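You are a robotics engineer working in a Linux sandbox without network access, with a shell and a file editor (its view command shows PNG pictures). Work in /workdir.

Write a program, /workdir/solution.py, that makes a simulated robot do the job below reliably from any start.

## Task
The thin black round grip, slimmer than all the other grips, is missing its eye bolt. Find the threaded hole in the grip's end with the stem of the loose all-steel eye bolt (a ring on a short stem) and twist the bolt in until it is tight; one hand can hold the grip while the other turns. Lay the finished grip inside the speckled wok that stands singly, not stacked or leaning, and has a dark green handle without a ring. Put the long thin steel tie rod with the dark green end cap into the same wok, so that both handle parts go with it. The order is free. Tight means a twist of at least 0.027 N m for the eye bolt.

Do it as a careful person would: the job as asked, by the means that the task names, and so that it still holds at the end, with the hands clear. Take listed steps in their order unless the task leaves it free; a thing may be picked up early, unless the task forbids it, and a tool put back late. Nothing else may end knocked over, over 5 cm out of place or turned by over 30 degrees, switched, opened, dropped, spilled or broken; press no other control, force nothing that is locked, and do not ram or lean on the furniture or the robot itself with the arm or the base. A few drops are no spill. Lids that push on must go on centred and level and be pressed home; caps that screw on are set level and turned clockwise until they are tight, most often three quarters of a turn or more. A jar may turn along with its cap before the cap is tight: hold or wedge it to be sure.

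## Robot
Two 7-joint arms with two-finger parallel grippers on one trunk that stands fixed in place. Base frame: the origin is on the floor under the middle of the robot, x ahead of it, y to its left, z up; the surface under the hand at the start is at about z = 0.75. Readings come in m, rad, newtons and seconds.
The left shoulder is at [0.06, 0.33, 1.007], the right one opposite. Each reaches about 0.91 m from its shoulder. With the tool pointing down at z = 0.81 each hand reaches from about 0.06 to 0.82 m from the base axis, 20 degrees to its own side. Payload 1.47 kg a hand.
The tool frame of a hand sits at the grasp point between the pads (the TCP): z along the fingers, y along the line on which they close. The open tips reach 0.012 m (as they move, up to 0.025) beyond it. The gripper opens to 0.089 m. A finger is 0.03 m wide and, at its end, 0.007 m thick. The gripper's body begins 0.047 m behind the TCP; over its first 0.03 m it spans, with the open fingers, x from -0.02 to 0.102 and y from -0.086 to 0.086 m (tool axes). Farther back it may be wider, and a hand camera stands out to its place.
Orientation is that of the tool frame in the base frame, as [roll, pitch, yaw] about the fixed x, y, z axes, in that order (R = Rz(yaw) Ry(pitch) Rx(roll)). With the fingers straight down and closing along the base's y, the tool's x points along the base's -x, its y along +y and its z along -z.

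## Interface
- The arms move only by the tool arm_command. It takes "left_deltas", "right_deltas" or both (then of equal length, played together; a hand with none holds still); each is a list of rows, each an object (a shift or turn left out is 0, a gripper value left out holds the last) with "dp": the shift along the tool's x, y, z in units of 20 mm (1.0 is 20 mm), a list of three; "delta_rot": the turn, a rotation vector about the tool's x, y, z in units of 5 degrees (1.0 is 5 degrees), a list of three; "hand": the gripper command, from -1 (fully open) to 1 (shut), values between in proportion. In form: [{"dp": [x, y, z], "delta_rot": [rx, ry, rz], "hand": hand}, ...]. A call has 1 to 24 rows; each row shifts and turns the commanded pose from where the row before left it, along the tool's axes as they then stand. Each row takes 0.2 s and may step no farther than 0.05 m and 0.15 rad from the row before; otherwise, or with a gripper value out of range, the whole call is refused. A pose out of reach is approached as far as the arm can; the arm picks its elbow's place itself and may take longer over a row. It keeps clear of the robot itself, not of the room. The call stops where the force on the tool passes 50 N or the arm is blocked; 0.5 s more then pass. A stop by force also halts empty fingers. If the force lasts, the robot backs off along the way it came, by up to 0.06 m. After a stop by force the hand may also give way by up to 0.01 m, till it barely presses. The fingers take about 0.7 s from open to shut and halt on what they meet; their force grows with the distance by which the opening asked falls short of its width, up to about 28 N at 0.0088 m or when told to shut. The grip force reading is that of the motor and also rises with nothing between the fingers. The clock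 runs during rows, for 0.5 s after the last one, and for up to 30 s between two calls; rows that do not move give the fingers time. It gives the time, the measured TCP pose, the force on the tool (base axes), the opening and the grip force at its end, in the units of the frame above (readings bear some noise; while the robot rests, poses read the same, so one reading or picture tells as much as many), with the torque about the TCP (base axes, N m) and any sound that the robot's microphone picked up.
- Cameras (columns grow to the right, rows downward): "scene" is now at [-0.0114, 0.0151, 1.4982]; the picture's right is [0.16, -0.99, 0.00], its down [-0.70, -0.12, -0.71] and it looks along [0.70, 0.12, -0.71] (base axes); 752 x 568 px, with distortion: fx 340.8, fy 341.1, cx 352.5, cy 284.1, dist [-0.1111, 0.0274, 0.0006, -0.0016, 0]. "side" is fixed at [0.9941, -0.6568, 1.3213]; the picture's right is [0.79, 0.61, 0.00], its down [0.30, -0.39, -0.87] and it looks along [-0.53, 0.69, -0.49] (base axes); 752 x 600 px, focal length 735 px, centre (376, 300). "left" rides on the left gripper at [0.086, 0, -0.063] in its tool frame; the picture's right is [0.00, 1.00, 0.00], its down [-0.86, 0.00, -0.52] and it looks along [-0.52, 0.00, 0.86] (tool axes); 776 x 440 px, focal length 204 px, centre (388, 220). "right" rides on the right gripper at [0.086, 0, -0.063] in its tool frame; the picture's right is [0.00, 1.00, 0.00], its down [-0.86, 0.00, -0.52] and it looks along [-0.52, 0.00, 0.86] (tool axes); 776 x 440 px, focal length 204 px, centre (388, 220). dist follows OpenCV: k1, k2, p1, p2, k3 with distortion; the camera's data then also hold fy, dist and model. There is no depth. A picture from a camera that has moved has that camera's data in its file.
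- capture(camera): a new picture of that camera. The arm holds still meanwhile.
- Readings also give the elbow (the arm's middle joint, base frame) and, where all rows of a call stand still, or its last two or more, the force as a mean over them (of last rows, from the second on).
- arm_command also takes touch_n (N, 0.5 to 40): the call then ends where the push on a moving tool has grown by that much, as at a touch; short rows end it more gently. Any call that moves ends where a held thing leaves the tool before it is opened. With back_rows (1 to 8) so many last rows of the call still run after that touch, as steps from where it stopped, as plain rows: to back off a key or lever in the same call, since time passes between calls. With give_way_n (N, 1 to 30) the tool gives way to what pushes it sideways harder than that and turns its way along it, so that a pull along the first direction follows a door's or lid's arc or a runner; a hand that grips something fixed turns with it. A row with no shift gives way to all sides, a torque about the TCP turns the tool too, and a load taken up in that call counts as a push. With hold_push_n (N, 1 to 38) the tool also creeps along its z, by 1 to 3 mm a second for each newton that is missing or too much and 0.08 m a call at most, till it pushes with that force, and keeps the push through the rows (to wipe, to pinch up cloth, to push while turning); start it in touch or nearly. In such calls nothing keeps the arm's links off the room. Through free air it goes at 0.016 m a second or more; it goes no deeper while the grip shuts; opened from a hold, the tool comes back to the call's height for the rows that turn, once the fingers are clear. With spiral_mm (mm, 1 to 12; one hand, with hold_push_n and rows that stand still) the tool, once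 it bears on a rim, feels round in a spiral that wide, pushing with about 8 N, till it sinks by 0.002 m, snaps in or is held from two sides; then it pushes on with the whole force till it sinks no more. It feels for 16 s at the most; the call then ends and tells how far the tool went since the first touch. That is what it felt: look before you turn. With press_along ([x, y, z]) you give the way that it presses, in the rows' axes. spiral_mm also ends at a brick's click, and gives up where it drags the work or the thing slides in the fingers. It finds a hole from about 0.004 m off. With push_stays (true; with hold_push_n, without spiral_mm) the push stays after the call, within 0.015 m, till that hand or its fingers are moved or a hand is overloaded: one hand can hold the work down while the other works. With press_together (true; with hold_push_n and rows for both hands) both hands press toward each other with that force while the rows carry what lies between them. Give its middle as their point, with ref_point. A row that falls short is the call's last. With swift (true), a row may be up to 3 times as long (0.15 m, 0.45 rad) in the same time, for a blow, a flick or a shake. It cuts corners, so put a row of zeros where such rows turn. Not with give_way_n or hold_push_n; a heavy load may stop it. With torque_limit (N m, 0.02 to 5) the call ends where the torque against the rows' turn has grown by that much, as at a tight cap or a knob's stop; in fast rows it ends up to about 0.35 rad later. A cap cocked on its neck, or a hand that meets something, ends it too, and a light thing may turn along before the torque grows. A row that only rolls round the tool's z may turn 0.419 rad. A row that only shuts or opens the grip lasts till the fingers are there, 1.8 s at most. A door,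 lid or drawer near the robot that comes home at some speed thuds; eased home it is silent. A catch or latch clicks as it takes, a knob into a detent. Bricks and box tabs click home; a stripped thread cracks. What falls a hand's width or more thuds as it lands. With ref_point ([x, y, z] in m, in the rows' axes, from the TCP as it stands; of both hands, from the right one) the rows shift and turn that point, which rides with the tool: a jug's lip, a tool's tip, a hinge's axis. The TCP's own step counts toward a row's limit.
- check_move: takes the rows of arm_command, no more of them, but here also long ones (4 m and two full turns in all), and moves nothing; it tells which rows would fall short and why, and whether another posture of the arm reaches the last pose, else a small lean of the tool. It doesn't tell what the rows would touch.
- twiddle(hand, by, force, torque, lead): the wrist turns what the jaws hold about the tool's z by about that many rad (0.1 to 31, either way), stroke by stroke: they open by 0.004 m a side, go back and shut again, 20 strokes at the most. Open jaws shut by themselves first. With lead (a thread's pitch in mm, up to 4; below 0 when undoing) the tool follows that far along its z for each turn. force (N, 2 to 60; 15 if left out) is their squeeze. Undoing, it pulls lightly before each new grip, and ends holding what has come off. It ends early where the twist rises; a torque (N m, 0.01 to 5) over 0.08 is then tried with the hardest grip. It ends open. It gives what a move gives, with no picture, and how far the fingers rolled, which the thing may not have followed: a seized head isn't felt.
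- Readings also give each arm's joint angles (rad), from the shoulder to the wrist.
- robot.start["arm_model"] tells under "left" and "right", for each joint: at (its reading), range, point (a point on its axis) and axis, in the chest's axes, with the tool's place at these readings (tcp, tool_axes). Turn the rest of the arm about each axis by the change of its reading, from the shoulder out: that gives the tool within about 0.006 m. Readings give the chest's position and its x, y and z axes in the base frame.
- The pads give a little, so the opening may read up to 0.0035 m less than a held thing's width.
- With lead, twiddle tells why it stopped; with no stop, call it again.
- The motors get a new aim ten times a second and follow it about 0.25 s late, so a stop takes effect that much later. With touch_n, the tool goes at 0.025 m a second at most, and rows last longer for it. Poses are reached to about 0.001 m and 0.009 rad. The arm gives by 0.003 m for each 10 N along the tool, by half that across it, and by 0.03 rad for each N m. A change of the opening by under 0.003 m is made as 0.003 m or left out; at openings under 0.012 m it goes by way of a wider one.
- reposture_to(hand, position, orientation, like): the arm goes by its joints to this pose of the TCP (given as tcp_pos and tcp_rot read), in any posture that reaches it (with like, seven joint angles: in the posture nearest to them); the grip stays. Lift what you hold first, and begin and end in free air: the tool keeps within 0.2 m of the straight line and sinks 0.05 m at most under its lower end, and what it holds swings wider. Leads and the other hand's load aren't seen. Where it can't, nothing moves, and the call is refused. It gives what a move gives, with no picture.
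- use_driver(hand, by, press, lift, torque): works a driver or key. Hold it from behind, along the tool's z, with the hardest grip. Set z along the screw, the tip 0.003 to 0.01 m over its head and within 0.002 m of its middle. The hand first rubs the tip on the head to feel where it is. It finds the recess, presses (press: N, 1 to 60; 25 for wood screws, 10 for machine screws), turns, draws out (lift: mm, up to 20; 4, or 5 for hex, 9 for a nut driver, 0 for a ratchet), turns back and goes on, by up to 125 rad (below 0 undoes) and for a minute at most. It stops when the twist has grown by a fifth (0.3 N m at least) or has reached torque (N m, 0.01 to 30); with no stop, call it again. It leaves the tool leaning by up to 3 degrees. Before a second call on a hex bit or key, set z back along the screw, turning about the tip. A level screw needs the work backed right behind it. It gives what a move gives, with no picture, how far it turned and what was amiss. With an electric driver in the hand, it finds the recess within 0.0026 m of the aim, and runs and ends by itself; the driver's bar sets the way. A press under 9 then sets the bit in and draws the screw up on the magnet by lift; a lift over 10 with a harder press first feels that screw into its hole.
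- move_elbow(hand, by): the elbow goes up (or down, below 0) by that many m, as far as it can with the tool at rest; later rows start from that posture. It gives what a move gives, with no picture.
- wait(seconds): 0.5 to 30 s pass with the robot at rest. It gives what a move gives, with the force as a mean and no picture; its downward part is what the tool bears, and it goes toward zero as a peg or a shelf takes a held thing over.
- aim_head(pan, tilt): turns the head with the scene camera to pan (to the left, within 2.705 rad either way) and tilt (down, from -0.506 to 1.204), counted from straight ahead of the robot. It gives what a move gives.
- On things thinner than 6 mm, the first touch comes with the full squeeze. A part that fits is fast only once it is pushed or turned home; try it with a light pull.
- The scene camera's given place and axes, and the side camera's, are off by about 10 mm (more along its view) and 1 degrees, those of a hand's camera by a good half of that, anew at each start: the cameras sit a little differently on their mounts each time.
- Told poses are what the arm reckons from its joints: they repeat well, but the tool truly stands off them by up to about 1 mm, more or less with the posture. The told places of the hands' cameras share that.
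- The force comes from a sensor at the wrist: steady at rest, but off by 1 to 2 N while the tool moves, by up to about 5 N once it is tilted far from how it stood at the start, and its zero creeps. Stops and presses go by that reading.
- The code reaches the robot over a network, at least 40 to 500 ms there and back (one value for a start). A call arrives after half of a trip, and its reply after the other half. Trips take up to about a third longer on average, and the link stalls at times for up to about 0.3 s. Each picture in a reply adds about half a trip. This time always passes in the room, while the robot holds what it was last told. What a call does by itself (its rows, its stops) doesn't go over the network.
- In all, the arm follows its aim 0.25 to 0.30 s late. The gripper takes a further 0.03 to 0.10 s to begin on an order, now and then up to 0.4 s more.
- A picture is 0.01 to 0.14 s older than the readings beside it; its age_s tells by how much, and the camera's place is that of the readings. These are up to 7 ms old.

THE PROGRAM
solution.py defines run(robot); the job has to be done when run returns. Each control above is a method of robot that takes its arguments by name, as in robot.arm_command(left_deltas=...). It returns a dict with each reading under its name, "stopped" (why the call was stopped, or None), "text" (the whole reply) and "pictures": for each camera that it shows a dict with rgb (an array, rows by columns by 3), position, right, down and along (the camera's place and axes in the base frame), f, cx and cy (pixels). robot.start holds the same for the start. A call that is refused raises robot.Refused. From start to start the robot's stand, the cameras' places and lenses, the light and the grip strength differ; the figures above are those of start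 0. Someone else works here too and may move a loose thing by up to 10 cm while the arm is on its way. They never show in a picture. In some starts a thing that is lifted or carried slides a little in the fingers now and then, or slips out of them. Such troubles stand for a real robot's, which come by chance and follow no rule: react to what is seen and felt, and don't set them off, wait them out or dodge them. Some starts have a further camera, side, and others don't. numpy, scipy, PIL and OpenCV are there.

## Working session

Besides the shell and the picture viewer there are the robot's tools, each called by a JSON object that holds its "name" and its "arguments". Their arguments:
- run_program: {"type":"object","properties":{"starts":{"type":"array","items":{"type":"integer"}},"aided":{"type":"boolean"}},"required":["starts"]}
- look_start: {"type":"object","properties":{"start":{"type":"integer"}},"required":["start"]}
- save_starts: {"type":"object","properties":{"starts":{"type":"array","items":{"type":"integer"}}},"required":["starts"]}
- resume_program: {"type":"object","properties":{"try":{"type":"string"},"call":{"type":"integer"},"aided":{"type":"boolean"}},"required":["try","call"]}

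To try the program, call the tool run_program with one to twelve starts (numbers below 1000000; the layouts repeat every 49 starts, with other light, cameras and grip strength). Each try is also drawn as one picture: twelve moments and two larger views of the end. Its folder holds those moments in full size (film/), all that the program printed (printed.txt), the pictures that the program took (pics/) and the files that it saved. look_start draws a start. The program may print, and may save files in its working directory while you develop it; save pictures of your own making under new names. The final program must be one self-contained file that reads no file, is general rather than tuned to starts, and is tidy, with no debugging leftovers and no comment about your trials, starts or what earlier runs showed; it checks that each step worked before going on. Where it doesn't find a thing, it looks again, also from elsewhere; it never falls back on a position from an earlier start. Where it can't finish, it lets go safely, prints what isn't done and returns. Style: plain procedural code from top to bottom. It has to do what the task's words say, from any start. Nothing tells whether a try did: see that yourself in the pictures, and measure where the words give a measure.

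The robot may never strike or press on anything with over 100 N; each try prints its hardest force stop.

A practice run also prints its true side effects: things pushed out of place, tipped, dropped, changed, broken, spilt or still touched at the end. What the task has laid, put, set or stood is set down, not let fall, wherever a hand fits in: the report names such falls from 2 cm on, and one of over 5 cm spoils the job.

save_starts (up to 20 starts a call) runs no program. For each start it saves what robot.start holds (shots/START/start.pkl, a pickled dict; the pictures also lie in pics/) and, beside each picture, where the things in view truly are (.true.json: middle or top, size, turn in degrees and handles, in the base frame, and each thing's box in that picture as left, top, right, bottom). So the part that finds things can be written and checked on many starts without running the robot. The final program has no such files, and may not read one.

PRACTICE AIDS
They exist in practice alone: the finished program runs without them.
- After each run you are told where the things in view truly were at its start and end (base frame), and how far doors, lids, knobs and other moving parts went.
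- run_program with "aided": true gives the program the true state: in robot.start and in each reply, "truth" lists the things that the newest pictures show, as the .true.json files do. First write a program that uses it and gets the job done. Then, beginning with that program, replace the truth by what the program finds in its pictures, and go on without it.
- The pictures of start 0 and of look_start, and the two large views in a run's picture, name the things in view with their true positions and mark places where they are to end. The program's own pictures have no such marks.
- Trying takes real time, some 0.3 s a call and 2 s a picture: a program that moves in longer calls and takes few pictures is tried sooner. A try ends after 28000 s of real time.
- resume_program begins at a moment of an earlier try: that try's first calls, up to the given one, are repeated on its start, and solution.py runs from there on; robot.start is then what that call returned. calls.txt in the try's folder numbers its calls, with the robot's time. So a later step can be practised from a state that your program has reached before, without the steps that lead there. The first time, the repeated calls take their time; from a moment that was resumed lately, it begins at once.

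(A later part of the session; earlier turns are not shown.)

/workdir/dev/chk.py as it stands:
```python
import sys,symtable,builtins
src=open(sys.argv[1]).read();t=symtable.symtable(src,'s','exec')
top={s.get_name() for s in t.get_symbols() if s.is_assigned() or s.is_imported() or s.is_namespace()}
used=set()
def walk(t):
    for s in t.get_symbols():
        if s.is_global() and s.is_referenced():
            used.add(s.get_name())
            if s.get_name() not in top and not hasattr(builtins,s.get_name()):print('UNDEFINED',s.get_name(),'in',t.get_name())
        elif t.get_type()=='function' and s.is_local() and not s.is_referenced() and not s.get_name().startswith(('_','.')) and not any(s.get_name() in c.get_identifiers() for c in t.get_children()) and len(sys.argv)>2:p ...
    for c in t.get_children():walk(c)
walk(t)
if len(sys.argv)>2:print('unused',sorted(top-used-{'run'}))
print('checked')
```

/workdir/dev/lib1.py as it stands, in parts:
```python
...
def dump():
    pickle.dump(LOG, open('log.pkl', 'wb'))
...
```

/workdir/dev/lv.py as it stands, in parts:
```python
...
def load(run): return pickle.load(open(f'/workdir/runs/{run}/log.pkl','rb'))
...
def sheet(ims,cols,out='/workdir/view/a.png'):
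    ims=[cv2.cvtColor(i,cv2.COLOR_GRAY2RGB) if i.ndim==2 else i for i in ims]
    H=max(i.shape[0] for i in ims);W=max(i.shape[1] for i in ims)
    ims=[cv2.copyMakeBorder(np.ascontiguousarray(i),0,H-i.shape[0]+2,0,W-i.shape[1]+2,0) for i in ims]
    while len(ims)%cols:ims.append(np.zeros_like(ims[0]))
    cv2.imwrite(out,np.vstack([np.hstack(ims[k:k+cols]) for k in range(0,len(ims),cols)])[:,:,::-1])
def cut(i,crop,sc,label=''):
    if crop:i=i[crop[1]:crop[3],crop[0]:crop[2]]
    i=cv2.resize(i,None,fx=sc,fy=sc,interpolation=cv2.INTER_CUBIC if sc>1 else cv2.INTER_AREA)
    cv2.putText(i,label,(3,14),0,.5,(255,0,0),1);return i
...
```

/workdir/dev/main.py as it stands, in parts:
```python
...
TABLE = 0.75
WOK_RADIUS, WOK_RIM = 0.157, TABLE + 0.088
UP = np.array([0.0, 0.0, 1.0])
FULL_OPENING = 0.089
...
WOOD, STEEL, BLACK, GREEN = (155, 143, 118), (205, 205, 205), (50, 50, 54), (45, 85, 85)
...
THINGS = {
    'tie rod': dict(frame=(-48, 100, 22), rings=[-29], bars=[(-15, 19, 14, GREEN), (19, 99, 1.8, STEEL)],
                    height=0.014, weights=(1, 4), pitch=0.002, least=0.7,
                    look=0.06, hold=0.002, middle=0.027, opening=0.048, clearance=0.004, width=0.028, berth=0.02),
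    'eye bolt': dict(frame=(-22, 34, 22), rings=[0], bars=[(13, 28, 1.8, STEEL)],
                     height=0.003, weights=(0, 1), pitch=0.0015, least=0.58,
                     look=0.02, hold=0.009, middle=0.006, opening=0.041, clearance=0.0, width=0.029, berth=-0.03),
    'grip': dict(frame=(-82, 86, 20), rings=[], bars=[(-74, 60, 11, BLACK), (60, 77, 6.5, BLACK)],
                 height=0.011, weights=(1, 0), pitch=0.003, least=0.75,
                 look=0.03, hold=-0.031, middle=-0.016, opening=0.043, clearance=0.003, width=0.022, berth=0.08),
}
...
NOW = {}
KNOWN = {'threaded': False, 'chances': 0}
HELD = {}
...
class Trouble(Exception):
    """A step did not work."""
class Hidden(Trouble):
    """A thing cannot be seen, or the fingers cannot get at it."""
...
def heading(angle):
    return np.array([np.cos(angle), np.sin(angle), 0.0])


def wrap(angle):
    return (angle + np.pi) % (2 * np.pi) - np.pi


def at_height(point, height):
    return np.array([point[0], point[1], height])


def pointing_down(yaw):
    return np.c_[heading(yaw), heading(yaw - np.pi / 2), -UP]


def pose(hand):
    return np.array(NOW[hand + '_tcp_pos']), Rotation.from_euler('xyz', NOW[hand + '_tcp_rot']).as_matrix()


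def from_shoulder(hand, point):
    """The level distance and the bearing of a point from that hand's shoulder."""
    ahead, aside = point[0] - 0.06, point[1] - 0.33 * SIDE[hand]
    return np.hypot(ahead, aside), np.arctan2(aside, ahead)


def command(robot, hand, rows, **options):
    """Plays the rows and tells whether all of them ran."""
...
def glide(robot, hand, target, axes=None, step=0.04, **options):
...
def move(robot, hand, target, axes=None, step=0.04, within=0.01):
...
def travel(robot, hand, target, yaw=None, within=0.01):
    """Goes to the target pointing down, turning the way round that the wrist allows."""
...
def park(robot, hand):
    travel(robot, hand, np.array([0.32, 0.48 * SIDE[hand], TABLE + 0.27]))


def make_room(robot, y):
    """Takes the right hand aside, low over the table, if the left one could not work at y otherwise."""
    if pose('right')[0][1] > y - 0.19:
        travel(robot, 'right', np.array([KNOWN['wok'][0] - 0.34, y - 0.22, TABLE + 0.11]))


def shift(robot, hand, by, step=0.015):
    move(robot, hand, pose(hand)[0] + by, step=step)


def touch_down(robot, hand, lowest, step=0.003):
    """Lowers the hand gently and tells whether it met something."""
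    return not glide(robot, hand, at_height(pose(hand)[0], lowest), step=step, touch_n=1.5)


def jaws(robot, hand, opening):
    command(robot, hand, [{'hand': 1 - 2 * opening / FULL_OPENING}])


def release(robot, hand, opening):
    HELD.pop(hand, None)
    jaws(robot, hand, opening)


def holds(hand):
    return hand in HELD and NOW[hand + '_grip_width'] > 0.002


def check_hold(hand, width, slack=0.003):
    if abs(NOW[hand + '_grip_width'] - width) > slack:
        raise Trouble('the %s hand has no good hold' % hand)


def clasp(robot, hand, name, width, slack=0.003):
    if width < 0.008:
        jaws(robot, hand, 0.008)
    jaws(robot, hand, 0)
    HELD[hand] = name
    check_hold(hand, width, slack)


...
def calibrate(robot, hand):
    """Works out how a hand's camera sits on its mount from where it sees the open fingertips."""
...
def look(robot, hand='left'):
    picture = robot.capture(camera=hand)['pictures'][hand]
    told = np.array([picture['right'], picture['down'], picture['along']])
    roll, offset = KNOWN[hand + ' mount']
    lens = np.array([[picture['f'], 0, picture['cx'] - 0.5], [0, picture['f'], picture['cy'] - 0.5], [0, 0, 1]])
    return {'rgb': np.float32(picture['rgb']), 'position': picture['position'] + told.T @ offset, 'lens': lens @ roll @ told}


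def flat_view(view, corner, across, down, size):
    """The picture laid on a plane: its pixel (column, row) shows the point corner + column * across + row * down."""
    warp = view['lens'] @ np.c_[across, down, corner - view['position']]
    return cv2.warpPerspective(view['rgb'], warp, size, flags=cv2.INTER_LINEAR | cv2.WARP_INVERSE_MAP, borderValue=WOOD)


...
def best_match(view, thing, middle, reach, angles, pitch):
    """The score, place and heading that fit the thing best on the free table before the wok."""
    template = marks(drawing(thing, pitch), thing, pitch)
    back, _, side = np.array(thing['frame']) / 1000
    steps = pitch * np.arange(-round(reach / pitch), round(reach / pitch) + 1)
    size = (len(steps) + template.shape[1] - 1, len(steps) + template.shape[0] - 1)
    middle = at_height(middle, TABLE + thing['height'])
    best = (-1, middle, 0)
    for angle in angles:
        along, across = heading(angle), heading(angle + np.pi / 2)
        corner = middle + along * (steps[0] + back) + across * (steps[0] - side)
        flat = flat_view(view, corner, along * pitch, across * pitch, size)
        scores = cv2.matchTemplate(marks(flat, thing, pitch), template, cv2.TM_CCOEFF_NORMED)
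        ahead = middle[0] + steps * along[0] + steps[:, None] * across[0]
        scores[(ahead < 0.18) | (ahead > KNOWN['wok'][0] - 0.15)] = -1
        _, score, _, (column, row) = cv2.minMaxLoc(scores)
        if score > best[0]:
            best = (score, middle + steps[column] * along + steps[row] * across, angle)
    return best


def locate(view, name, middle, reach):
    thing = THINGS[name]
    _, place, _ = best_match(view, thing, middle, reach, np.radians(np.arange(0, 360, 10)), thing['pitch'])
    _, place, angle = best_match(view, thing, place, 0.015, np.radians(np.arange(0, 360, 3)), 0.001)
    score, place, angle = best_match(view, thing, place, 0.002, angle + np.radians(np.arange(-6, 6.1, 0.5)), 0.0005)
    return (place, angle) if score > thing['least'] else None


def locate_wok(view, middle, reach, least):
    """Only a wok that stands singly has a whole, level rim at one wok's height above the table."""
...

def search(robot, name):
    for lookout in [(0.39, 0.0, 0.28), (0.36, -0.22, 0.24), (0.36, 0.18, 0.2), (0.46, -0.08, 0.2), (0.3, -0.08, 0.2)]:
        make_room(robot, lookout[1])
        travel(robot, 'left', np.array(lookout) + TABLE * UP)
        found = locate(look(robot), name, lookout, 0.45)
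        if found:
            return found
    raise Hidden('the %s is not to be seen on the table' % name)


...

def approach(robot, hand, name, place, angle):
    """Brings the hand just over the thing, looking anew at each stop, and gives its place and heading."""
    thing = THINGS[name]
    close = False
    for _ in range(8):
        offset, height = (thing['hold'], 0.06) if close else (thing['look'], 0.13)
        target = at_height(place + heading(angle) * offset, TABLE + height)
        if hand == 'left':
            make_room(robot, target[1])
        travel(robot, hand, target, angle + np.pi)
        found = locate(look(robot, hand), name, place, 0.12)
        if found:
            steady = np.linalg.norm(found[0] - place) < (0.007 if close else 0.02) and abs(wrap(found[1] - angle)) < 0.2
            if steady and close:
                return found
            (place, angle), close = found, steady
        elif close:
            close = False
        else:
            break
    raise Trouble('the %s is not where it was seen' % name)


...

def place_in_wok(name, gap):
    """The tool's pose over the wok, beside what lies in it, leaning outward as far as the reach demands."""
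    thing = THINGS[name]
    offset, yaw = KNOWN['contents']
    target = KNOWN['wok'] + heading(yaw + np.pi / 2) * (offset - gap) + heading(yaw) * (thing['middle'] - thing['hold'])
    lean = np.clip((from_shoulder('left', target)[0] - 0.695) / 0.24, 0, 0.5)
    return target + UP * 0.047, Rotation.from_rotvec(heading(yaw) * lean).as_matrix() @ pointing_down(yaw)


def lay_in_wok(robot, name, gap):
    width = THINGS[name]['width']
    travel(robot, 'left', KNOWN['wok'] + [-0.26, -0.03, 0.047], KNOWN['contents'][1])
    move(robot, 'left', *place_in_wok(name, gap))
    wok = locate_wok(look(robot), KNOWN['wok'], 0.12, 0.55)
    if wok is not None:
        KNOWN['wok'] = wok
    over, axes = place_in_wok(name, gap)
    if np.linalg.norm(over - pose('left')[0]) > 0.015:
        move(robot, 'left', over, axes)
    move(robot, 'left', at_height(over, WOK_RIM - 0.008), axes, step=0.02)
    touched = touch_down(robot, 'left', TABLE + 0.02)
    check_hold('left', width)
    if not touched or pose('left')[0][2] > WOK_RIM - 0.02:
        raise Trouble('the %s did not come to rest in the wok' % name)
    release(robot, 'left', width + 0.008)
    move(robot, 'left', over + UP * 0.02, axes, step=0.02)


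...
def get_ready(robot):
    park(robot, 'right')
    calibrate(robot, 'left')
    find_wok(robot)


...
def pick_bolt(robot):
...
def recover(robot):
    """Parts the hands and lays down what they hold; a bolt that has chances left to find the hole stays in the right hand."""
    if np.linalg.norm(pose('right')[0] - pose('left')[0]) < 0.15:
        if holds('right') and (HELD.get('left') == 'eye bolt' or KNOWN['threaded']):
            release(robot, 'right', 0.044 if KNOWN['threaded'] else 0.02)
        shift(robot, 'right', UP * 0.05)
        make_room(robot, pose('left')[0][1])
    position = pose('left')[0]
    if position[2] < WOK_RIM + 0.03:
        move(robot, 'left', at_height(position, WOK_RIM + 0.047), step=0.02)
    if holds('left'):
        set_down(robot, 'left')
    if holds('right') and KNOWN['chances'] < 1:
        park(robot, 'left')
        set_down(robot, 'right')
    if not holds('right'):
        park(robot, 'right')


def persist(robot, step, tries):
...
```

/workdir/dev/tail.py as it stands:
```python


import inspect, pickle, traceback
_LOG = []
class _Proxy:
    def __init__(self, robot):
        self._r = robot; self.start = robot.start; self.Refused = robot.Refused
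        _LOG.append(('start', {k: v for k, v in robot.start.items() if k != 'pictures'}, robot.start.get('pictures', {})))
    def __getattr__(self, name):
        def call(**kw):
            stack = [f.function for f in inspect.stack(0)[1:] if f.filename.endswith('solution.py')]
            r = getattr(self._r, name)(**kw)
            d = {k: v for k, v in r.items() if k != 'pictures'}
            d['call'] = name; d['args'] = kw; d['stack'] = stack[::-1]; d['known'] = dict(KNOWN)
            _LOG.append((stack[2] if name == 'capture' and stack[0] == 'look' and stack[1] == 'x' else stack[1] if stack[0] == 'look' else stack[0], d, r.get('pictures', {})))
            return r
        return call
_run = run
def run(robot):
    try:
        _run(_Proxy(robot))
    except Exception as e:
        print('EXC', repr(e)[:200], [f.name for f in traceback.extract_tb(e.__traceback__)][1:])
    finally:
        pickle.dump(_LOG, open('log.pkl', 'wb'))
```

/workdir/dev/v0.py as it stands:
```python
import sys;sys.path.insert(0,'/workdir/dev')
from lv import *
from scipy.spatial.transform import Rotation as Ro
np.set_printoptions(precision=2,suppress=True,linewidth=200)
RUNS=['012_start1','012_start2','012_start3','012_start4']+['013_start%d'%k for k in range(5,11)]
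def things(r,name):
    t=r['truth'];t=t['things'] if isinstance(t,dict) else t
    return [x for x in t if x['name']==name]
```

```bash
cd /workdir && cp dev/main.py dev/main_v18.py && python3 - <<'E'
s=open('dev/main.py').read()
def rep(a,b):
    global s
    assert s.count(a)==1,(s.count(a),a)
    s=s.replace(a,b)
rep('''def touch_down(robot, hand, lowest, step=0.003):
    """Lowers the hand gently and tells whether it met something."""
    return not glide(robot, hand, at_height(pose(hand)[0], lowest), step=step, touch_n=1.5)
''','''def touch_down(robot, hand, lowest, step=0.003, force=1.5):
    """Lowers the hand gently and tells whether it met something."""
    return not glide(robot, hand, at_height(pose(hand)[0], lowest), step=step, touch_n=force)
''')
a=s.index('def approach');b=s.index('def place_in_wok')
s=s[:a]+'''def anyhow(name, place, angle, wanted):
    """The place and heading to go by if it does not matter which way round the thing sits in the fingers."""
    thing = THINGS[name]
    if name == 'eye bolt':
        return place + heading(angle) * thing['middle'] - heading(wanted) * thing['hold'], wanted
    return place, angle if np.cos(angle - wanted) > 0 else angle + np.pi


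def approach(robot, hand, name, place, angle, rough):
    """Brings the hand just over the thing, looking anew at each stop, and gives its place and heading."""
    thing = THINGS[name]
    close = False
    if rough:
        place, angle = anyhow(name, place, angle, 0)
    for _ in range(8):
        offset, height = (thing['hold'], 0.06) if close else (thing['look'], 0.13)
        target = at_height(place + heading(angle) * offset, TABLE + height)
        if hand == 'left':
            make_room(robot, target[1])
        travel(robot, hand, target, angle + np.pi)
        found = locate(look(robot, hand), name, place, 0.12)
        if found:
            if rough:
                found = anyhow(name, *found, angle)
            steady = np.linalg.norm(found[0] - place) < (0.007 if close else 0.02) and abs(wrap(found[1] - angle)) < 0.2
            if steady and close:
                return found
            (place, angle), close = found, steady
        elif close:
            close = False
        else:
            break
    raise Hidden('the %s is not where it was seen' % name)


def grasp(robot, hand, name, found, rough=False):
    """A rough grasp keeps the hand's bulk on the robot's side of the thing; it serves only to move it."""
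    thing = {**THINGS[name], **THINGS[name]['rough']} if rough else THINGS[name]
    jaws(robot, hand, 0.06)
    place, angle = approach(robot, hand, name, *found, rough)
    jaws(robot, hand, thing['opening'])
    travel(robot, hand, at_height(place + heading(angle) * thing['hold'], TABLE + 0.055), angle + np.pi, within=0.001)
    if not touch_down(robot, hand, TABLE + 0.015, step=0.002) or pose(hand)[0][2] > TABLE + 0.027 + thing['clearance']:
        shift(robot, hand, UP * 0.06)
        raise Hidden('the fingers did not get down beside the %s' % name)
    if thing['clearance']:
        shift(robot, hand, UP * thing['clearance'])
    clasp(robot, hand, name, thing['width'], thing['slack'])
    shift(robot, hand, UP * 0.04, step=0.01)
    check_hold(hand, thing['width'], thing['slack'])


def set_down(robot, hand, y=None):
    """Lays what the hand holds on the table, at y or else on that thing's own place. An upright bolt is tipped over."""
    thing = THINGS[HELD[hand]]
    berth = at_height(KNOWN['wok'] + [thing['hold'] - thing['middle'] - 0.33, thing['berth'], 0], TABLE + 0.11)
    if y is not None:
        berth[1] = y
    travel(robot, hand, berth, np.pi)
    width = NOW[hand + '_grip_width']
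    if width < 0.01:
        move(robot, hand, berth, Rotation.from_rotvec([0.4, 0, 0]).as_matrix() @ pointing_down(np.pi))
    touch_down(robot, hand, TABLE + 0.02, force=8)
    release(robot, hand, max(width + 0.015, 0.04))
    shift(robot, hand, UP * 0.08)


def pick(robot, name):
    """Takes the thing into the left hand. One that lies awkwardly, or too far right, is first fetched to the middle."""
    found = search(robot, name)
    if from_shoulder('left', found[0])[0] < 0.675:
        try:
            grasp(robot, 'left', name, found)
            return
        except Hidden:
            grasp(robot, 'left', name, search(robot, name), rough=True)
            set_down(robot, 'left')
    else:
        KNOWN['chances'] = 0
        park(robot, 'left')
        if holds('right'):
            set_down(robot, 'right')
        if 'right mount' not in KNOWN:
            calibrate(robot, 'right')
        grasp(robot, 'right', name, found, rough=True)
        set_down(robot, 'right')
        park(robot, 'right')
    grasp(robot, 'left', name, search(robot, name))


'''+s[b:]
rep('''look=0.06, hold=0.002, middle=0.027, opening=0.048, clearance=0.004, width=0.028, berth=0.02),''','''look=0.06, hold=0.002, middle=0.027, berth=0.02,
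                    opening=0.048, clearance=0.004, width=0.028, slack=0.003, rough={}),''')
rep('''look=0.02, hold=0.009, middle=0.006, opening=0.041, clearance=0.0, width=0.029, berth=-0.03),''','''look=0.02, hold=0.009, middle=0.006, berth=-0.03,
                     opening=0.041, clearance=0.0, width=0.029, slack=0.003,
                     rough=dict(opening=0.055, clearance=0.001, width=0.036, slack=0.01)),''')
rep('''look=0.03, hold=-0.031, middle=-0.016, opening=0.043, clearance=0.003, width=0.022, berth=0.08),''','''look=0.03, hold=-0.031, middle=-0.016, berth=0.08,
                 opening=0.043, clearance=0.003, width=0.022, slack=0.003, rough={}),''')
a=s.index('def lay_in_wok');b=s.index('    wok = locate_wok(look(robot), KNOWN')
s=s[:a]+'''def lay_in_wok(robot, name, gap):
    """Crosses the rim by feel, as the load may have tipped in the fingers, and lets go only when it rests."""
    width = THINGS[name]['width']
    over, axes = place_in_wok(name, gap)
    travel(robot, 'left', KNOWN['wok'] + [-0.28, -0.03, 0.047], KNOWN['contents'][1])
    move(robot, 'left', np.array([KNOWN['wok'][0] - 0.2, over[1], over[2]]), axes)
    if not glide(robot, 'left', over, axes, step=0.008, touch_n=2):
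        raise Trouble('the %s did not get over the rim' % name)
'''+s[b:]
rep("pose('left')[0][2] > WOK_RIM - 0.02:","pose('left')[0][2] > WOK_RIM - 0.025:")
rep('''        if holds('right') and (HELD.get('left') == 'eye bolt' or KNOWN['threaded']):
''','''        if holds('right') and (KNOWN['threaded'] or holds('left') and HELD['left'] == 'eye bolt'):
''')
rep('''    if holds('left'):
        set_down(robot, 'left')
''','''    if holds('left'):
        if position[0] > KNOWN['wok'][0] - 0.21:
            shift(robot, 'left', np.array([-0.03, 0, 0.07]))
            shift(robot, 'left', np.array([KNOWN['wok'][0] - 0.25 - position[0], 0, 0]), step=0.04)
        set_down(robot, 'left')
''')
open('dev/main.py','w').write(s)
E
cat > dev/stress.py <<'E'

# dev only: lays things at awkward poses first, then runs the job (up to STOP_AFTER)
_CASES = CASES_HERE
_job = run
def _put(robot, name, dx, dy, ang):
    pick(robot, name)
    t = THINGS[name]; ang = np.radians(ang)
    hand = 'left'
    target = at_height(KNOWN['wok'] + [dx, dy, 0] + heading(ang) * t['hold'], TABLE + 0.13)
    make_room(robot, target[1])
    travel(robot, hand, target, ang + np.pi)
    move(robot, hand, at_height(target, TABLE + 0.06))
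    touch_down(robot, hand, TABLE + 0.02)
    release(robot, hand, t['opening'])
    shift(robot, hand, UP * 0.08)
def run(robot):
    NOW.update(robot.start)
    get_ready(robot)
    key = int(round((KNOWN['wok'][0] - 0.687) / 0.05)), int(round((KNOWN['wok'][1] - 0.048) / 0.05))
    if any(c[0] == 'eye bolt' for c in _CASES.get(key, [])):
        persist(robot, put_tie_rod, 4)
    for case in _CASES.get(key, []):
        print('CASE', case, persist(robot, lambda r: _put(r, *case), 3), round(NOW['time']))
    for name in sorted({c[0] for c in _CASES.get(key, [])}):
        def again(r):
            pick_bolt(r) if name == 'eye bolt' else pick(r, name)
            set_down(r, 'left')
        print('LAST', name, persist(robot, again, 3), round(NOW['time']))
E
cat > dev/mkstress.py <<'E'
import sys
open('solution.py','w').write(open('dev/main.py').read()+open('dev/stress.py').read().replace('CASES_HERE',sys.argv[1])+open('dev/tail.py').read())
E
python3 dev/mkstress.py "{(0,0):[('eye bolt',-0.19,-0.1,-33),('eye bolt',-0.25,0,180),('eye bolt',-0.22,-0.05,100),('eye bolt',-0.22,0.0,-100),('eye bolt',-0.3,0.1,-35),('eye bolt',-0.44,0.1,130)],
(0,1):[('grip',-0.398,0.08,180),('grip',-0.25,-0.1,170),('grip',-0.24,-0.2,90),('grip',-0.33,0.2,-25),('grip',-0.44,-0.2,-80),('grip',-0.24,-0.25,-140)],
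(1,1):[('tie rod',-0.25,0.0,170),('tie rod',-0.24,0.05,80),('tie rod',-0.4,0.1,-160),('tie rod',-0.3,0.05,-40),('tie rod',-0.43,0.05,-90)],
(1,0):[('eye bolt',-0.3,-0.05,a) for a in (-36,-42,-48,-54,-60)],
}" && python3 dev/chk.py solution.py
```

```text
checked
```

{"name": "run_program", "arguments": {"starts": [31,28,29,30], "aided": true}}

```text
start 31: the program ran to its end; ended at 500 s after 257 calls; force stops 0; side effects: none; picture: runs/019_start31/film.png
truly, at the start (base frame, m): thin round grip middle [0.306, -0.155, 0.761], turned -90.0 degrees; wok top [0.687, 0.048, 0.753], turned -75.0 degrees; handle tie rod middle [0.392, 0.063, 0.764], turned -90.0 degrees; speckled wok middle [0.687, 0.048, 0.794], turned -75.0 degrees; tie rod end cap middle [0.365, 0.063, 0.764], slid to 0.0002 (shut 0.0, open 0.08); eye bolt middle [0.369, -0.06, 0.752], turned -90.0 degrees; nut middle [0.629, 0.195, 0.815], turned 16.0 degrees; wok handle middle [0.623, 0.28, 0.811], turned -74.0 degrees; eye bolt middle [0.588, -0.288, 0.796], turned -90.0 degrees
truly, at the end (base frame, m): thin round grip middle [0.306, -0.155, 0.761], turned -90.0 degrees; handle tie rod middle [0.657, 0.046, 0.767], turned 3.0 degrees; speckled wok middle [0.689, 0.048, 0.794], turned -74.0 degrees; eye bolt middle [0.355, 0.018, 0.752], turned -89.0 degrees; tie rod end cap middle [0.659, 0.019, 0.767], slid to 0.0002 (shut 0.0, open 0.08); patterned rag middle [0.631, -0.122, 0.752], its own corners [[0.563, -0.136, 0.755], [0.57, -0.1, 0.753], [0.694, -0.109, 0.753], [0.688, -0.145, 0.755]], 41% lying open; nut middle [0.629, 0.195, 0.815], turned 16.0 degrees; screwdriver middle [0.694, 0.074, 0.771], turned 10.0 degrees; eye bolt middle [0.601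, -0.239, 0.77], turned -90.0 degrees; wok handle middle [0.622, 0.279, 0.811], turned -74.0 degrees; eye bolt middle [0.588, -0.288, 0.796], turned -90.0 degrees; eye bolt middle [0.589, -0.338, 0.77], turned -90.0 degrees; bare wok middle [0.67, -0.524, 0.849], turned 108.0 degrees; bare wok middle [0.67, -0.524, 0.842], turned 90.0 degrees; nut middle [0.717, -0.136, 0.758], turned -76.0 degrees; bare wok middle [0.67, -0.524, 0.834], turned 126.0 degrees
truly, parts that move: tie rod end cap slides from 0 (shut) to 80 (open) mm: 0.2 at the start, 0.2 to 0.4 on the way, 0.2 at the end
CASE ('eye bolt', -0.19, -0.1, -33) True 84
CASE ('eye bolt', -0.25, 0, 180) True 178
CASE ('eye bolt', -0.22, -0.05, 100) True 218
CASE ('eye bolt', -0.22, 0.0, -100) True 308
CASE ('eye bolt', -0.3, 0.1, -35) True 412
CASE ('eye bolt', -0.44, 0.1, 130) True 462
LAST eye bolt True 500

start 28: the program ran to its end; ended at 563 s after 263 calls; force stops 0; side effects: none; picture: runs/019_start28/film.png
truly, at the start (base frame, m): thin round grip middle [0.306, -0.105, 0.761], turned -90.0 degrees; wok top [0.687, 0.098, 0.753], turned -75.0 degrees; handle tie rod middle [0.392, 0.113, 0.764], turned -90.0 degrees; speckled wok middle [0.687, 0.098, 0.794], turned -75.0 degrees; tie rod end cap middle [0.365, 0.113, 0.764], slid to 0.0002 (shut 0.0, open 0.08); eye bolt middle [0.369, -0.01, 0.752], turned -90.0 degrees; eye bolt middle [0.588, -0.238, 0.796], turned -90.0 degrees; nut middle [0.629, 0.245, 0.815], turned 16.0 degrees; eye bolt middle [0.601, -0.189, 0.77], turned -90.0 degrees; wok handle middle [0.623, 0.33, 0.811], turned -74.0 degrees; eye bolt middle [0.607, -0.255, 0.77], turned -90.0 degrees; eye bolt middle [0.589, -0.288, 0.77],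 turned -90.0 degrees
truly, at the end (base frame, m): thin round grip middle [0.374, 0.153, 0.773], turned 171.0 degrees; wok top [0.687, 0.098, 0.753], turned -75.0 degrees; handle tie rod middle [0.393, 0.083, 0.764], turned 94.0 degrees; speckled wok middle [0.687, 0.098, 0.794], turned -75.0 degrees; tie rod end cap middle [0.366, 0.081, 0.764], slid to 0.0002 (shut 0.0, open 0.08); eye bolt middle [0.369, -0.01, 0.752], turned -90.0 degrees; bare wok middle [0.67, -0.474, 0.849], turned 108.0 degrees; bare wok middle [0.67, -0.474, 0.842], turned 90.0 degrees; bare wok middle [0.67, -0.474, 0.834], turned 126.0 degrees; bare wok middle [0.67, -0.474, 0.827], turned 108.0 degrees; bare wok middle [0.67, -0.474, 0.82], turned 90.0 degrees; bare wok middle [0.67, -0.474, 0.813], turned 126.0 degrees; eye bolt middle [0.589, -0.288, 0.77], turned -90.0 degrees; bare wok middle [0.67, -0.474, 0.806], turned 108.0 degrees; bare wok middle [0.67, -0.474, 0.798], turned 90.0 degrees; bare wok middle [0.67, -0.474, 0.791], turned 126.0 degrees
truly, parts that move: tie rod end cap slides from 0 (shut) to 80 (open) mm: 0.2 at the start, 0.2 to 0.2 on the way, 0.2 at the end
Setback: the left hand was stopped on its way
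CASE ('grip', -0.398, 0.08, 180) True 70
Setback: the left hand was stopped on its way
Setback: the grip is not where it was seen
Setback: the grip is not where it was seen
CASE ('grip', -0.25, -0.1, 170) False 178
Setback: the grip is not where it was seen
Setback: the grip is not where it was seen
Setback: the grip is not where it was seen
CASE ('grip', -0.24, -0.2, 90) False 266
Setback: the grip is not where it was seen
Setback: the grip is not where it was seen
Setback: the grip is not where it was seen
CASE ('grip', -0.33, 0.2, -25) False 342
Setback: the grip is not where it was seen
Setback: the grip is not where it was seen
Setback: the grip is not where it was seen
CASE ('grip', -0.44, -0.2, -80) False 415
Setback: the grip is not where it was seen
Setback: the grip is not where it was seen
Setback: the grip is not where it was seen
CASE ('grip', -0.24, -0.25, -140) False 488
Setback: the grip is not where it was seen
Setback: the grip is not where it was seen
Setback: the grip is not where it was seen
LAST grip False 563

start 29: the program ran to its end; ended at 368 s after 157 calls; force stops 0; side effects: none; picture: runs/019_start29/film.png
truly, at the start (base frame, m): thin round grip middle [0.356, -0.105, 0.761], turned -90.0 degrees; wok top [0.737, 0.098, 0.753], turned -75.0 degrees; handle tie rod middle [0.442, 0.113, 0.764], turned -90.0 degrees; speckled wok middle [0.737, 0.098, 0.794], turned -75.0 degrees; tie rod end cap middle [0.415, 0.113, 0.764], slid to 0.0002 (shut 0.0, open 0.08); eye bolt middle [0.419, -0.01, 0.752], turned -90.0 degrees
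truly, at the end (base frame, m): thin round grip middle [0.356, -0.105, 0.761], turned -90.0 degrees; wok top [0.737, 0.098, 0.753], turned -75.0 degrees; handle tie rod middle [0.407, 0.118, 0.764], turned -90.0 degrees; speckled wok middle [0.737, 0.098, 0.794], turned -75.0 degrees; tie rod end cap middle [0.382, 0.118, 0.764], slid to 0.0021 (shut 0.0, open 0.08); eye bolt middle [0.419, -0.01, 0.752], turned -90.0 degrees; wok handle middle [0.673, 0.329, 0.811], turned -74.0 degrees; patterned rag middle [0.681, -0.072, 0.752], its own corners [[0.613, -0.086, 0.755], [0.62, -0.05, 0.753], [0.744, -0.059, 0.753], [0.738, -0.095, 0.755]], 41% lying open; screwdriver middle [0.742, 0.127, 0.773], turned 6.0 degrees; eye bolt middle [0.651, -0.189, 0.77], turned -90.0 degrees; bare wok middle [0.72, -0.474, 0.849], turned 108.0 degrees; bare wok middle [0.72, -0.474, 0.842], turned 90.0 degrees; eye bolt middle [0.638, -0.238, 0.796], turned -90.0 degrees; bare wok middle [0.72, -0.474, 0.834], turned 126.0 degrees; eye bolt middle [0.639, -0.288, 0.77], turned -90.0 degrees; bare wok middle [0.72, -0.474, 0.827], turned 108.0 degrees
truly, parts that move: tie rod end cap slides from 0 (shut) to 80 (open) mm: 0.2 at the start, -0 to 2.2 on the way, 2.1 at the end
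CASE ('tie rod', -0.25, 0.0, 170) True 54
CASE ('tie rod', -0.24, 0.05, 80) True 100
CASE ('tie rod', -0.4, 0.1, -160) True 140
CASE ('tie rod', -0.3, 0.05, -40) True 254
CASE ('tie rod', -0.43, 0.05, -90) True 310
LAST tie rod True 368

start 30: the program ran to its end; ended at 316 s after 145 calls; force stops 0; side effects: none; picture: runs/019_start30/film.png
truly, at the start (base frame, m): thin round grip middle [0.356, -0.155, 0.761], turned -90.0 degrees; wok top [0.737, 0.048, 0.753], turned -75.0 degrees; handle tie rod middle [0.442, 0.063, 0.764], turned -90.0 degrees; speckled wok middle [0.737, 0.048, 0.794], turned -75.0 degrees; eye bolt middle [0.419, -0.06, 0.752], turned -90.0 degrees; tie rod end cap middle [0.415, 0.063, 0.764], slid to 0.0002 (shut 0.0, open 0.08); eye bolt middle [0.638, -0.288, 0.796], turned -90.0 degrees; eye bolt middle [0.651, -0.239, 0.77], turned -90.0 degrees; nut middle [0.679, 0.195, 0.815], turned 16.0 degrees
truly, at the end (base frame, m): thin round grip middle [0.356, -0.155, 0.761], turned -90.0 degrees; wok top [0.737, 0.048, 0.753], turned -75.0 degrees; handle tie rod middle [0.711, 0.047, 0.767], turned 1.0 degrees; speckled wok middle [0.737, 0.048, 0.794], turned -75.0 degrees; eye bolt middle [0.408, 0.018, 0.752], turned -91.0 degrees; tie rod end cap middle [0.712, 0.021, 0.767], slid to 0.0011 (shut 0.0, open 0.08); patterned rag middle [0.681, -0.122, 0.752], its own corners [[0.613, -0.136, 0.755], [0.62, -0.1, 0.753], [0.744, -0.109, 0.753], [0.738, -0.145, 0.755]], 41% lying open; nut middle [0.679, 0.195, 0.815], turned 16.0 degrees; screwdriver middle [0.746, 0.076, 0.772], turned 7.0 degrees; eye bolt middle [0.651, -0.239, 0.77], turned -90.0 degrees; wok handle middle [0.673, 0.28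, 0.811], turned -74.0 degrees; eye bolt middle [0.638, -0.288, 0.796], turned -90.0 degrees; screw middle [0.772, -0.131, 0.762], turned -91.0 degrees; screw middle [0.775, -0.147, 0.762], turned 108.0 degrees; screw middle [0.783, -0.13, 0.762], turned 154.0 degrees; eye bolt middle [0.657, -0.305, 0.77], turned -90.0 degrees
truly, parts that move: tie rod end cap slides from 0 (shut) to 80 (open) mm: 0.2 at the start, 0.2 to 1.1 on the way, 1.1 at the end
CASE ('eye bolt', -0.3, -0.05, -36) True 95
CASE ('eye bolt', -0.3, -0.05, -42) True 127
CASE ('eye bolt', -0.3, -0.05, -48) True 160
CASE ('eye bolt', -0.3, -0.05, -54) True 203
CASE ('eye bolt', -0.3, -0.05, -60) True 253
LAST eye bolt True 315
```

```bash
cd /workdir && cat > dev/brief.py <<'E'
exec(open('/workdir/dev/tr.py').read().split("if __name__")[0])
for run in sys.argv[1:]:
    L=load(run);print('==',run);out=[]
    for i,(t,r,p) in enumerate(L):
        if not i:continue
        st=r['stack']
        if p and 'time' not in r:out.append(st[-2][0]);continue
        a=r['args'];h='left' if 'left_deltas' in a else 'right';pos=np.array(r[h+'_tcp_pos'])*1e3
        if st[-3:-2]==['touch_down']:out.append('[%d %s %s %.0f,%.0f,%.0f q%.2f]'%(i,st[-4][:5],h[0],*pos,r[h+'_joint angles'][6]))
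        elif r['stopped']:out.append('<%d STOP %s %.0f,%.0f,%.0f %s>'%(i,'>'.join(x[:6] for x in st[2:-2]),*pos,r['stopped'][11:90]))
        elif 'clasp' in st and 'grasp' in st:out.append('w%.0f'%(r[h+'_grip_width']*1e3))
    print(' '.join(out)[:int(2600)])
E
python3 dev/brief.py 019_start31 019_start30 019_start29; python3 dev/brief.py 019_start28 | cut -c1-1200
```

```text
== 019_start31
g g f s a a [18 grasp l 368,61,773 q-2.50] w28 l [27 lay_i l 656,22,781 q-1.20] s a a [39 grasp l 375,-61,774 q-2.31] w29 [44 _put l 504,-58,798 q-2.98] s a a a a a a [64 grasp l 506,-60,799 q-2.91] s a a [75 grasp l 505,-57,772 q-2.44] w27 [80 set_d l 359,18,787 q-2.31] [81 set_d l 359,18,775 q-2.31] s a a [93 grasp l 360,12,774 q-2.79] w29 [99 _put l 427,48,775 q0.57] s a a [114 grasp l 427,47,774 q0.72] w29 [119 _put l 464,6,775 q-0.65] s a a [131 grasp l 465,6,793 q-0.63] s a a [142 grasp l 468,1,772 q-2.30] w42 [147 set_d l 358,18,791 q-2.22] [148 set_d l 359,18,774 q-2.20] s a a [160 grasp l 356,21,774 q-0.41] w29 [166 _put l 465,39,794 q2.08] s a a [180 grasp l 463,40,792 q2.09] s a a [192 grasp l 466,42,772 q-2.39] w42 [197 set_d l 359,18,788 q-2.21] [198 set_d l 359,18,774 q-2.19] s a a [211 grasp l 357,15,774 q2.34] w29 [216 _put l 394,142,775 q3.07] s a a [232 grasp l 394,142,774 q3.06] w29 [238 _put l 239,154,775 q0.02] s a a [250 grasp l 241,153,774 q0.00] w29 [254 set_d l 359,18,787 q-2.48] [255 set_d l 359,18,775 q-2.50]
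== 019_start30
g g f s a a [18 grasp l 417,62,773 q-2.66] w28 l [27 lay_i l 709,23,780 q-1.23] s a a [39 grasp l 424,-60,774 q-2.43] w29 [44 _put l 448,-6,775 q-3.03] s a a [56 grasp l 448,-6,774 q-3.01] w29 [61 _put l 447,-9,776 q-2.96] s a a [73 grasp l 446,-9,774 q-2.92] w29 [78 _put l 445,-9,775 q-2.91] s a a [93 grasp l 445,-9,774 q3.03] w29 [98 _put l 446,-10,775 q2.91] s a a [114 grasp l 446,-10,774 q2.94] w29 [119 _put l 445,-10,775 q2.83] s a a [136 grasp l 445,-10,774 q2.84] w29 [142 set_d l 413,18,788 q-2.13] [143 set_d l 413,18,775 q-2.10]
== 019_start29
g g f s a a [18 grasp l 416,113,773 q-2.70] w28 [25 _put l 482,99,777 q0.09] s a a [39 grasp l 482,100,773 q0.19] w28 [45 _put l 494,150,778 q-1.42] s a a [57 grasp l 494,151,773 q-1.42] w28 [63 _put l 332,197,777 q0.81] s a s a a [83 grasp l 338,199,773 q-2.27] w28 [88 set_d l 379,118,788 q-2.59] [89 set_d l 379,117,777 q-2.62] s a a a a [106 grasp l 372,118,773 q0.60] w28 [112 _put l 435,146,778 q2.88] s a a [128 grasp l 434,147,773 q2.83] w28 [134 _put l 305,146,777 q2.25] s a a [148 grasp l 304,148,773 q2.28] w28 [154 set_d l 379,118,787 q-2.70] [155 set_d l 379,118,777 q-2.75]
== 019_start28
g g f s a a [18 grasp l 272,-105,773 q-2.08] w22 <21 STOP persis><lambd>_put>pick>grasp>shift>move 272,-105,817 row 5 (left hand): the held thing left the tool; the commanded pose is now the > s a a [33 grasp l 272,-106,774 q-2.06] w22 [40 _put l 321,178,780 q0.59] s a a a [57 grasp l 273,181,774 q-2.08] w22 <61 STOP persis><lambd>_put>travel>move 371,87,849 row 11 (left hand): the held thing left the tool; the commanded pose is now the> s a s a [75 set_d l 343,178,787 q-2.29] [76 set_d l 343,178,771 q-2.37] s a s a s a s a s a s a s a s a s a s a s a s a s a s a s a s a s a s a s a s a s a s a s a s a s a s a s a s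 a s a s a s a s a
```

```bash
cd /workdir && cat > dev/off.py <<'E'
import sys;sys.path.insert(0,'/workdir/dev')
from lv import *
import main as M
from scipy.spatial.transform import Rotation
np.set_printoptions(precision=1,suppress=True,linewidth=200)
class Fake:
    def __init__(s,p):s.p=p
    def capture(s,camera):return {'pictures':s.p}
def view(L,i):
    t,r,p=L[i];M.KNOWN.update(r['known']);h='left' if 'left' in p else 'right'
    return M.look(Fake(p),h)
def raw(v,name,middle,reach):
    th=M.THINGS[name]
    _,place,_=M.best_match(v,th,middle,reach,np.radians(np.arange(0,360,10)),th['pitch'])
    _,place,a=M.best_match(v,th,place,0.015,np.radians(np.arange(0,360,3)),0.001)
    return M.best_match(v,th,place,0.002,a+np.radians(np.arange(-6,6.1,0.5)),0.0005)
def tcp(L,i,h='left'):
    return np.array([q for _,q,_ in L[:i] if 'time' in q][-1][h+'_tcp_pos'])
E
python3 - <<'E'
exec(open('/workdir/dev/off.py').read())
L=load('019_start28');idx=[i for i,(t,r,p) in enumerate(L) if p and i>61][:6];ims=[]
for i in idx:
    s,p,a=raw(view(L,i),'grip',tcp(L,i),0.45 if L[i][0]=='search' else 0.12)
    print(i,L[i][0],round(s,2),p*1e3,round(np.degrees(a)))
    ims.append(cut(L[i][2]['left']['rgb'],(150,0,626,330),1.0,str(i)))
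sheet(ims,3)
L=load('019_start31')
for i in [i for i,(t,r,p) in enumerate(L) if p and 45<i<64]:
    s,p,a=raw(view(L,i),'eye bolt',tcp(L,i),0.45 if L[i][0]=='search' else 0.12)
    print(i,L[i][0],round(s,2),p*1e3,round(np.degrees(a)),tcp(L,i)*1e3)
E
```

```text
65 search 0.83 [216.4   1.4 761. ] 90
68 approach 0.55 [298.4 168.  761. ] 262
70 search 0.84 [216.4   1.5 761. ] 90
73 approach 0.56 [298.  168.2 761. ] 262
81 search 0.82 [216.7  -4.  761. ] 270
85 approach 0.57 [210.2 -91.6 761. ] 270
48 search 0.89 [497.5 -54.9 753. ] 330 [ 390.1    0.2 1029.3]
51 approach 0.69 [498.7 -54.8 753. ] 331 [514.4 -65.6 880.2]
53 approach 0.47 [ 481.5 -152.1  753. ] 216 [506.9 -58.6 810.2]
55 approach 0.7 [498.  -54.6 753. ] 328 [516.7 -64.2 879.9]
57 approach 0.59 [497.6 -54.9 753. ] 332 [505.4 -59.6 810.9]
59 approach 0.72 [497.9 -54.8 753. ] 332 [514.8 -64.6 879.1]
61 approach 0.59 [498.3 -55.1 753. ] 333 [506.3 -59.1 810.9]
```

View /workdir/view/a.png

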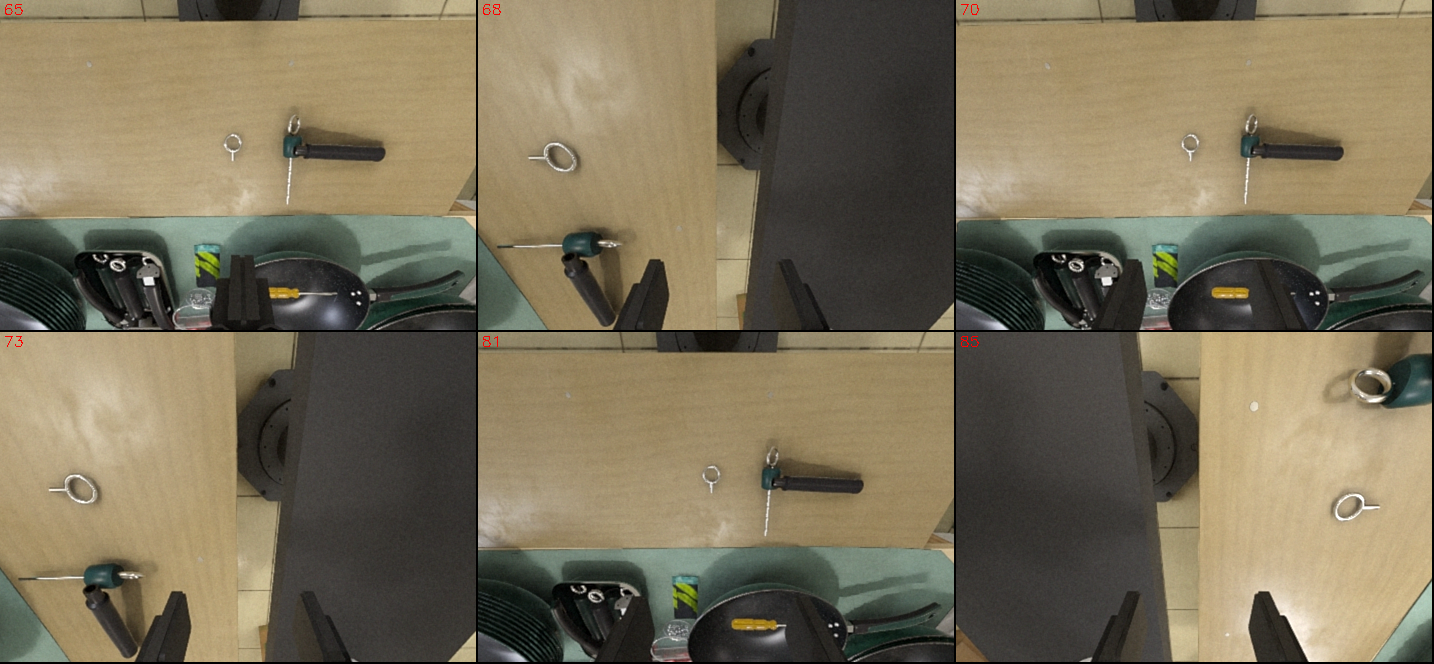

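```bash
cd /workdir && python3 - <<'E'
s=open('dev/main.py').read()
def rep(a,b):
    global s
    assert s.count(a)==1,(s.count(a),a)
    s=s.replace(a,b)
rep('''def jaws(robot, hand, opening):
    command(robot, hand, [{'hand': 1 - 2 * opening / FULL_OPENING}])


def release(robot, hand, opening):
    HELD.pop(hand, None)
    jaws(robot, hand, opening)
''','''def jaws(robot, hand, opening):
    HELD.pop(hand, None)
    command(robot, hand, [{'hand': 1 - 2 * opening / FULL_OPENING}])
''')
s=s.replace('release(robot','jaws(robot')
rep("flags=cv2.INTER_LINEAR | cv2.WARP_INVERSE_MAP, borderValue=WOOD)","flags=cv2.INTER_LINEAR | cv2.WARP_INVERSE_MAP,\n                               borderMode=cv2.BORDER_REPLICATE)")
rep('''        ahead = middle[0] + steps * along[0] + steps[:, None] * across[0]
        scores[(ahead < 0.18) | (ahead > KNOWN['wok'][0] - 0.15)] = -1
''','''        before_wok = KNOWN['wok'][0] - (middle[0] + steps * along[0] + steps[:, None] * across[0])
        scores[(before_wok < 0.15) | (before_wok > 0.465)] = -1
''')
rep('''    score, place, angle = best_match(view, thing, place, 0.002, angle + np.radians(np.arange(-6, 6.1, 0.5)), 0.0005)
    return (place, angle) if score > thing['least'] else None
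''','''    return best_match(view, thing, place, 0.002, angle + np.radians(np.arange(-6, 6.1, 0.5)), 0.0005)
''')
rep('''def search(robot, name):
    for lookout in [(0.39, 0.0, 0.28), (0.36, -0.22, 0.24), (0.36, 0.18, 0.2), (0.46, -0.08, 0.2), (0.3, -0.08, 0.2)]:
''','''def search(robot, name, first=0):
    lookouts = [(0.39, 0.0, 0.28), (0.36, -0.22, 0.24), (0.36, 0.18, 0.2), (0.46, -0.08, 0.2), (0.3, -0.08, 0.2)]
    for lookout in lookouts[first:] + lookouts[:first]:
''')
rep('''        found = locate(look(robot), name, lookout, 0.45)
        if found:
            return found
''','''        score, place, angle = locate(look(robot), name, lookout, 0.45)
        if score > THINGS[name]['least']:
            return place, angle
''')
rep('''        found = locate(look(robot, hand), name, place, 0.12)
        if found:
            if rough:
                found = anyhow(name, *found, angle)
            steady = np.linalg.norm(found[0] - place) < (0.007 if close else 0.02) and abs(wrap(found[1] - angle)) < 0.2
            if steady and close:
''','''        view = look(robot, hand)
        score, *found = max((locate(view, name, place, reach) for reach in (0.01, 0.12)), key=lambda match: match[0])
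        if rough:
            found = anyhow(name, *found, angle)
        steady = np.linalg.norm(found[0] - place) < (0.007 if close else 0.02) and abs(wrap(found[1] - angle)) < 0.2
        if score > thing['least'] * (0.8 if steady else 1):
            if steady and close:
''')
rep("grasp(robot, 'left', name, search(robot, name), rough=True)","grasp(robot, 'left', name, search(robot, name, first=3), rough=True)")
open('dev/main.py','w').write(s)
s=open('dev/stress.py').read().replace('release(robot','jaws(robot').replace("c[0] == 'eye bolt'","c[0] != 'tie rod'");open('dev/stress.py','w').write(s)
E
python3 dev/chk.py dev/main.py u
cat > dev/scores.py <<'E'
exec(open('/workdir/dev/off.py').read())
from multiprocessing import Pool
cv2.setNumThreads(1)
TN={'grip':'thin round grip','eye bolt':'eye bolt','tie rod':'tie rod end cap'}
def job(run):
    L=load(run);out=[];tr={}
    for i,(t,r,p) in enumerate(L):
        if t=='search' and p and len([o for o in out])<30:
            v=view(L,i)
            for name in TN:
                s,pl,a=M.locate(v,name,tcp(L,i),0.45)
                T=[np.array(x['centre']) for x in r.get('truth',[]) if x['name']==TN[name]] if 'truth' in r else []
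                d=min([np.linalg.norm((c-pl)[:2]) for c in T]+[9])
                out.append((run,i,name,round(s,2),round(d*1e3),(pl[:2]-M.KNOWN['wok'][:2]).round(3).tolist()))
    return out
runs=[r.split('/')[-1] for g in sys.argv[1:] for r in sorted(glob.glob('/workdir/runs/'+g))]
res=sum(Pool(8).map(job,runs),[])
pickle.dump(res,open('/workdir/dev/scores.pkl','wb'))
for name in TN:
    tp=sorted(o[3] for o in res if o[2]==name and o[4]<15);fp=sorted([o for o in res if o[2]==name and o[4]>=15],key=lambda o:-o[3])
    print(name,'true',len(tp),tp[:6],tp[-1:],'false',len(fp))
    for o in fp[:6]:print('   ',o)
E
nproc; python3 -c "
import pickle;L=pickle.load(open('runs/018_start21/log.pkl','rb'));r=[r for t,r,p in L if t=='search'][0];print(r.keys(),r['truth'][0])"; time python3 dev/scores.py '017_*' '018_*' '019_*'
```

```text
unused []
checked
2
dict_keys(['stopped', 'text', 'taken', 'truth', 'call', 'args', 'stack', 'known']) {'name': 'thin round grip', 'centre': [0.406, -0.105, 0.761], 'size': [0.022, 0.022, 0.148], 'yaw': -90.0, 'tilt': 90, 'foot_top_z': [0.75, 0.772]}
Still running in the background as job /tmp/bash_jobs.1000/c4a7e18ce997 (pid 3853).
```

```bash
tail -25 /tmp/bash_jobs.1000/c4a7e18ce997/stdout | cut -c1-200; tail -4 /tmp/bash_jobs.1000/c4a7e18ce997/stderr
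```

```text
unused []
checked
2
dict_keys(['stopped', 'text', 'taken', 'truth', 'call', 'args', 'stack', 'known']) {'name': 'thin round grip', 'centre': [0.406, -0.105, 0.761], 'size': [0.022, 0.022, 0.148], 'yaw': -90.0, 'tilt': 90
grip true 111 [0.79, 0.79, 0.79, 0.8, 0.82, 0.82] [0.95] false 7
    ('019_start28', 81, 'grip', 0.73, 272, [-0.29, 0.326])
    ('019_start28', 93, 'grip', 0.73, 272, [-0.289, 0.326])
    ('019_start28', 104, 'grip', 0.73, 273, [-0.29, 0.327])
    ('019_start28', 65, 'grip', 0.72, 272, [-0.29, 0.326])
    ('019_start28', 70, 'grip', 0.72, 272, [-0.29, 0.326])
    ('019_start28', 88, 'grip', 0.72, 272, [-0.289, 0.326])
eye bolt true 74 [0.79, 0.81, 0.82, 0.82, 0.82, 0.82] [0.95] false 44
    ('018_start19', 10, 'eye bolt', 0.9, 130, [-0.348, 0.018])
    ('017_start19', 10, 'eye bolt', 0.88, 130, [-0.348, 0.017])
    ('018_start31', 10, 'eye bolt', 0.88, 130, [-0.347, 0.018])
    ('019_start31', 10, 'eye bolt', 0.88, 129, [-0.347, 0.019])
    ('018_start30', 10, 'eye bolt', 0.87, 125, [-0.348, 0.019])
    ('017_start16', 10, 'eye bolt', 0.86, 131, [-0.349, 0.019])
tie rod true 38 [0.72, 0.72, 0.73, 0.73, 0.73, 0.73] [0.92] false 80
    ('018_start22', 63, 'tie rod', 0.71, 9000, [-0.333, -0.368])
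    ('018_start27', 97, 'tie rod', 0.68, 9000, [-0.224, -0.406])
    ('017_start19', 131, 'tie rod', 0.67, 243, [-0.255, -0.122])
    ('018_start21', 63, 'tie rod', 0.67, 9000, [-0.236, -0.396])
    ('018_start31', 63, 'tie rod', 0.67, 9000, [-0.337, -0.331])
    ('017_start18', 30, 'tie rod', 0.65, 440, [-0.439, -0.196])

real	11m19.424s
user	19m10.943s
sys	1m7.919s
```

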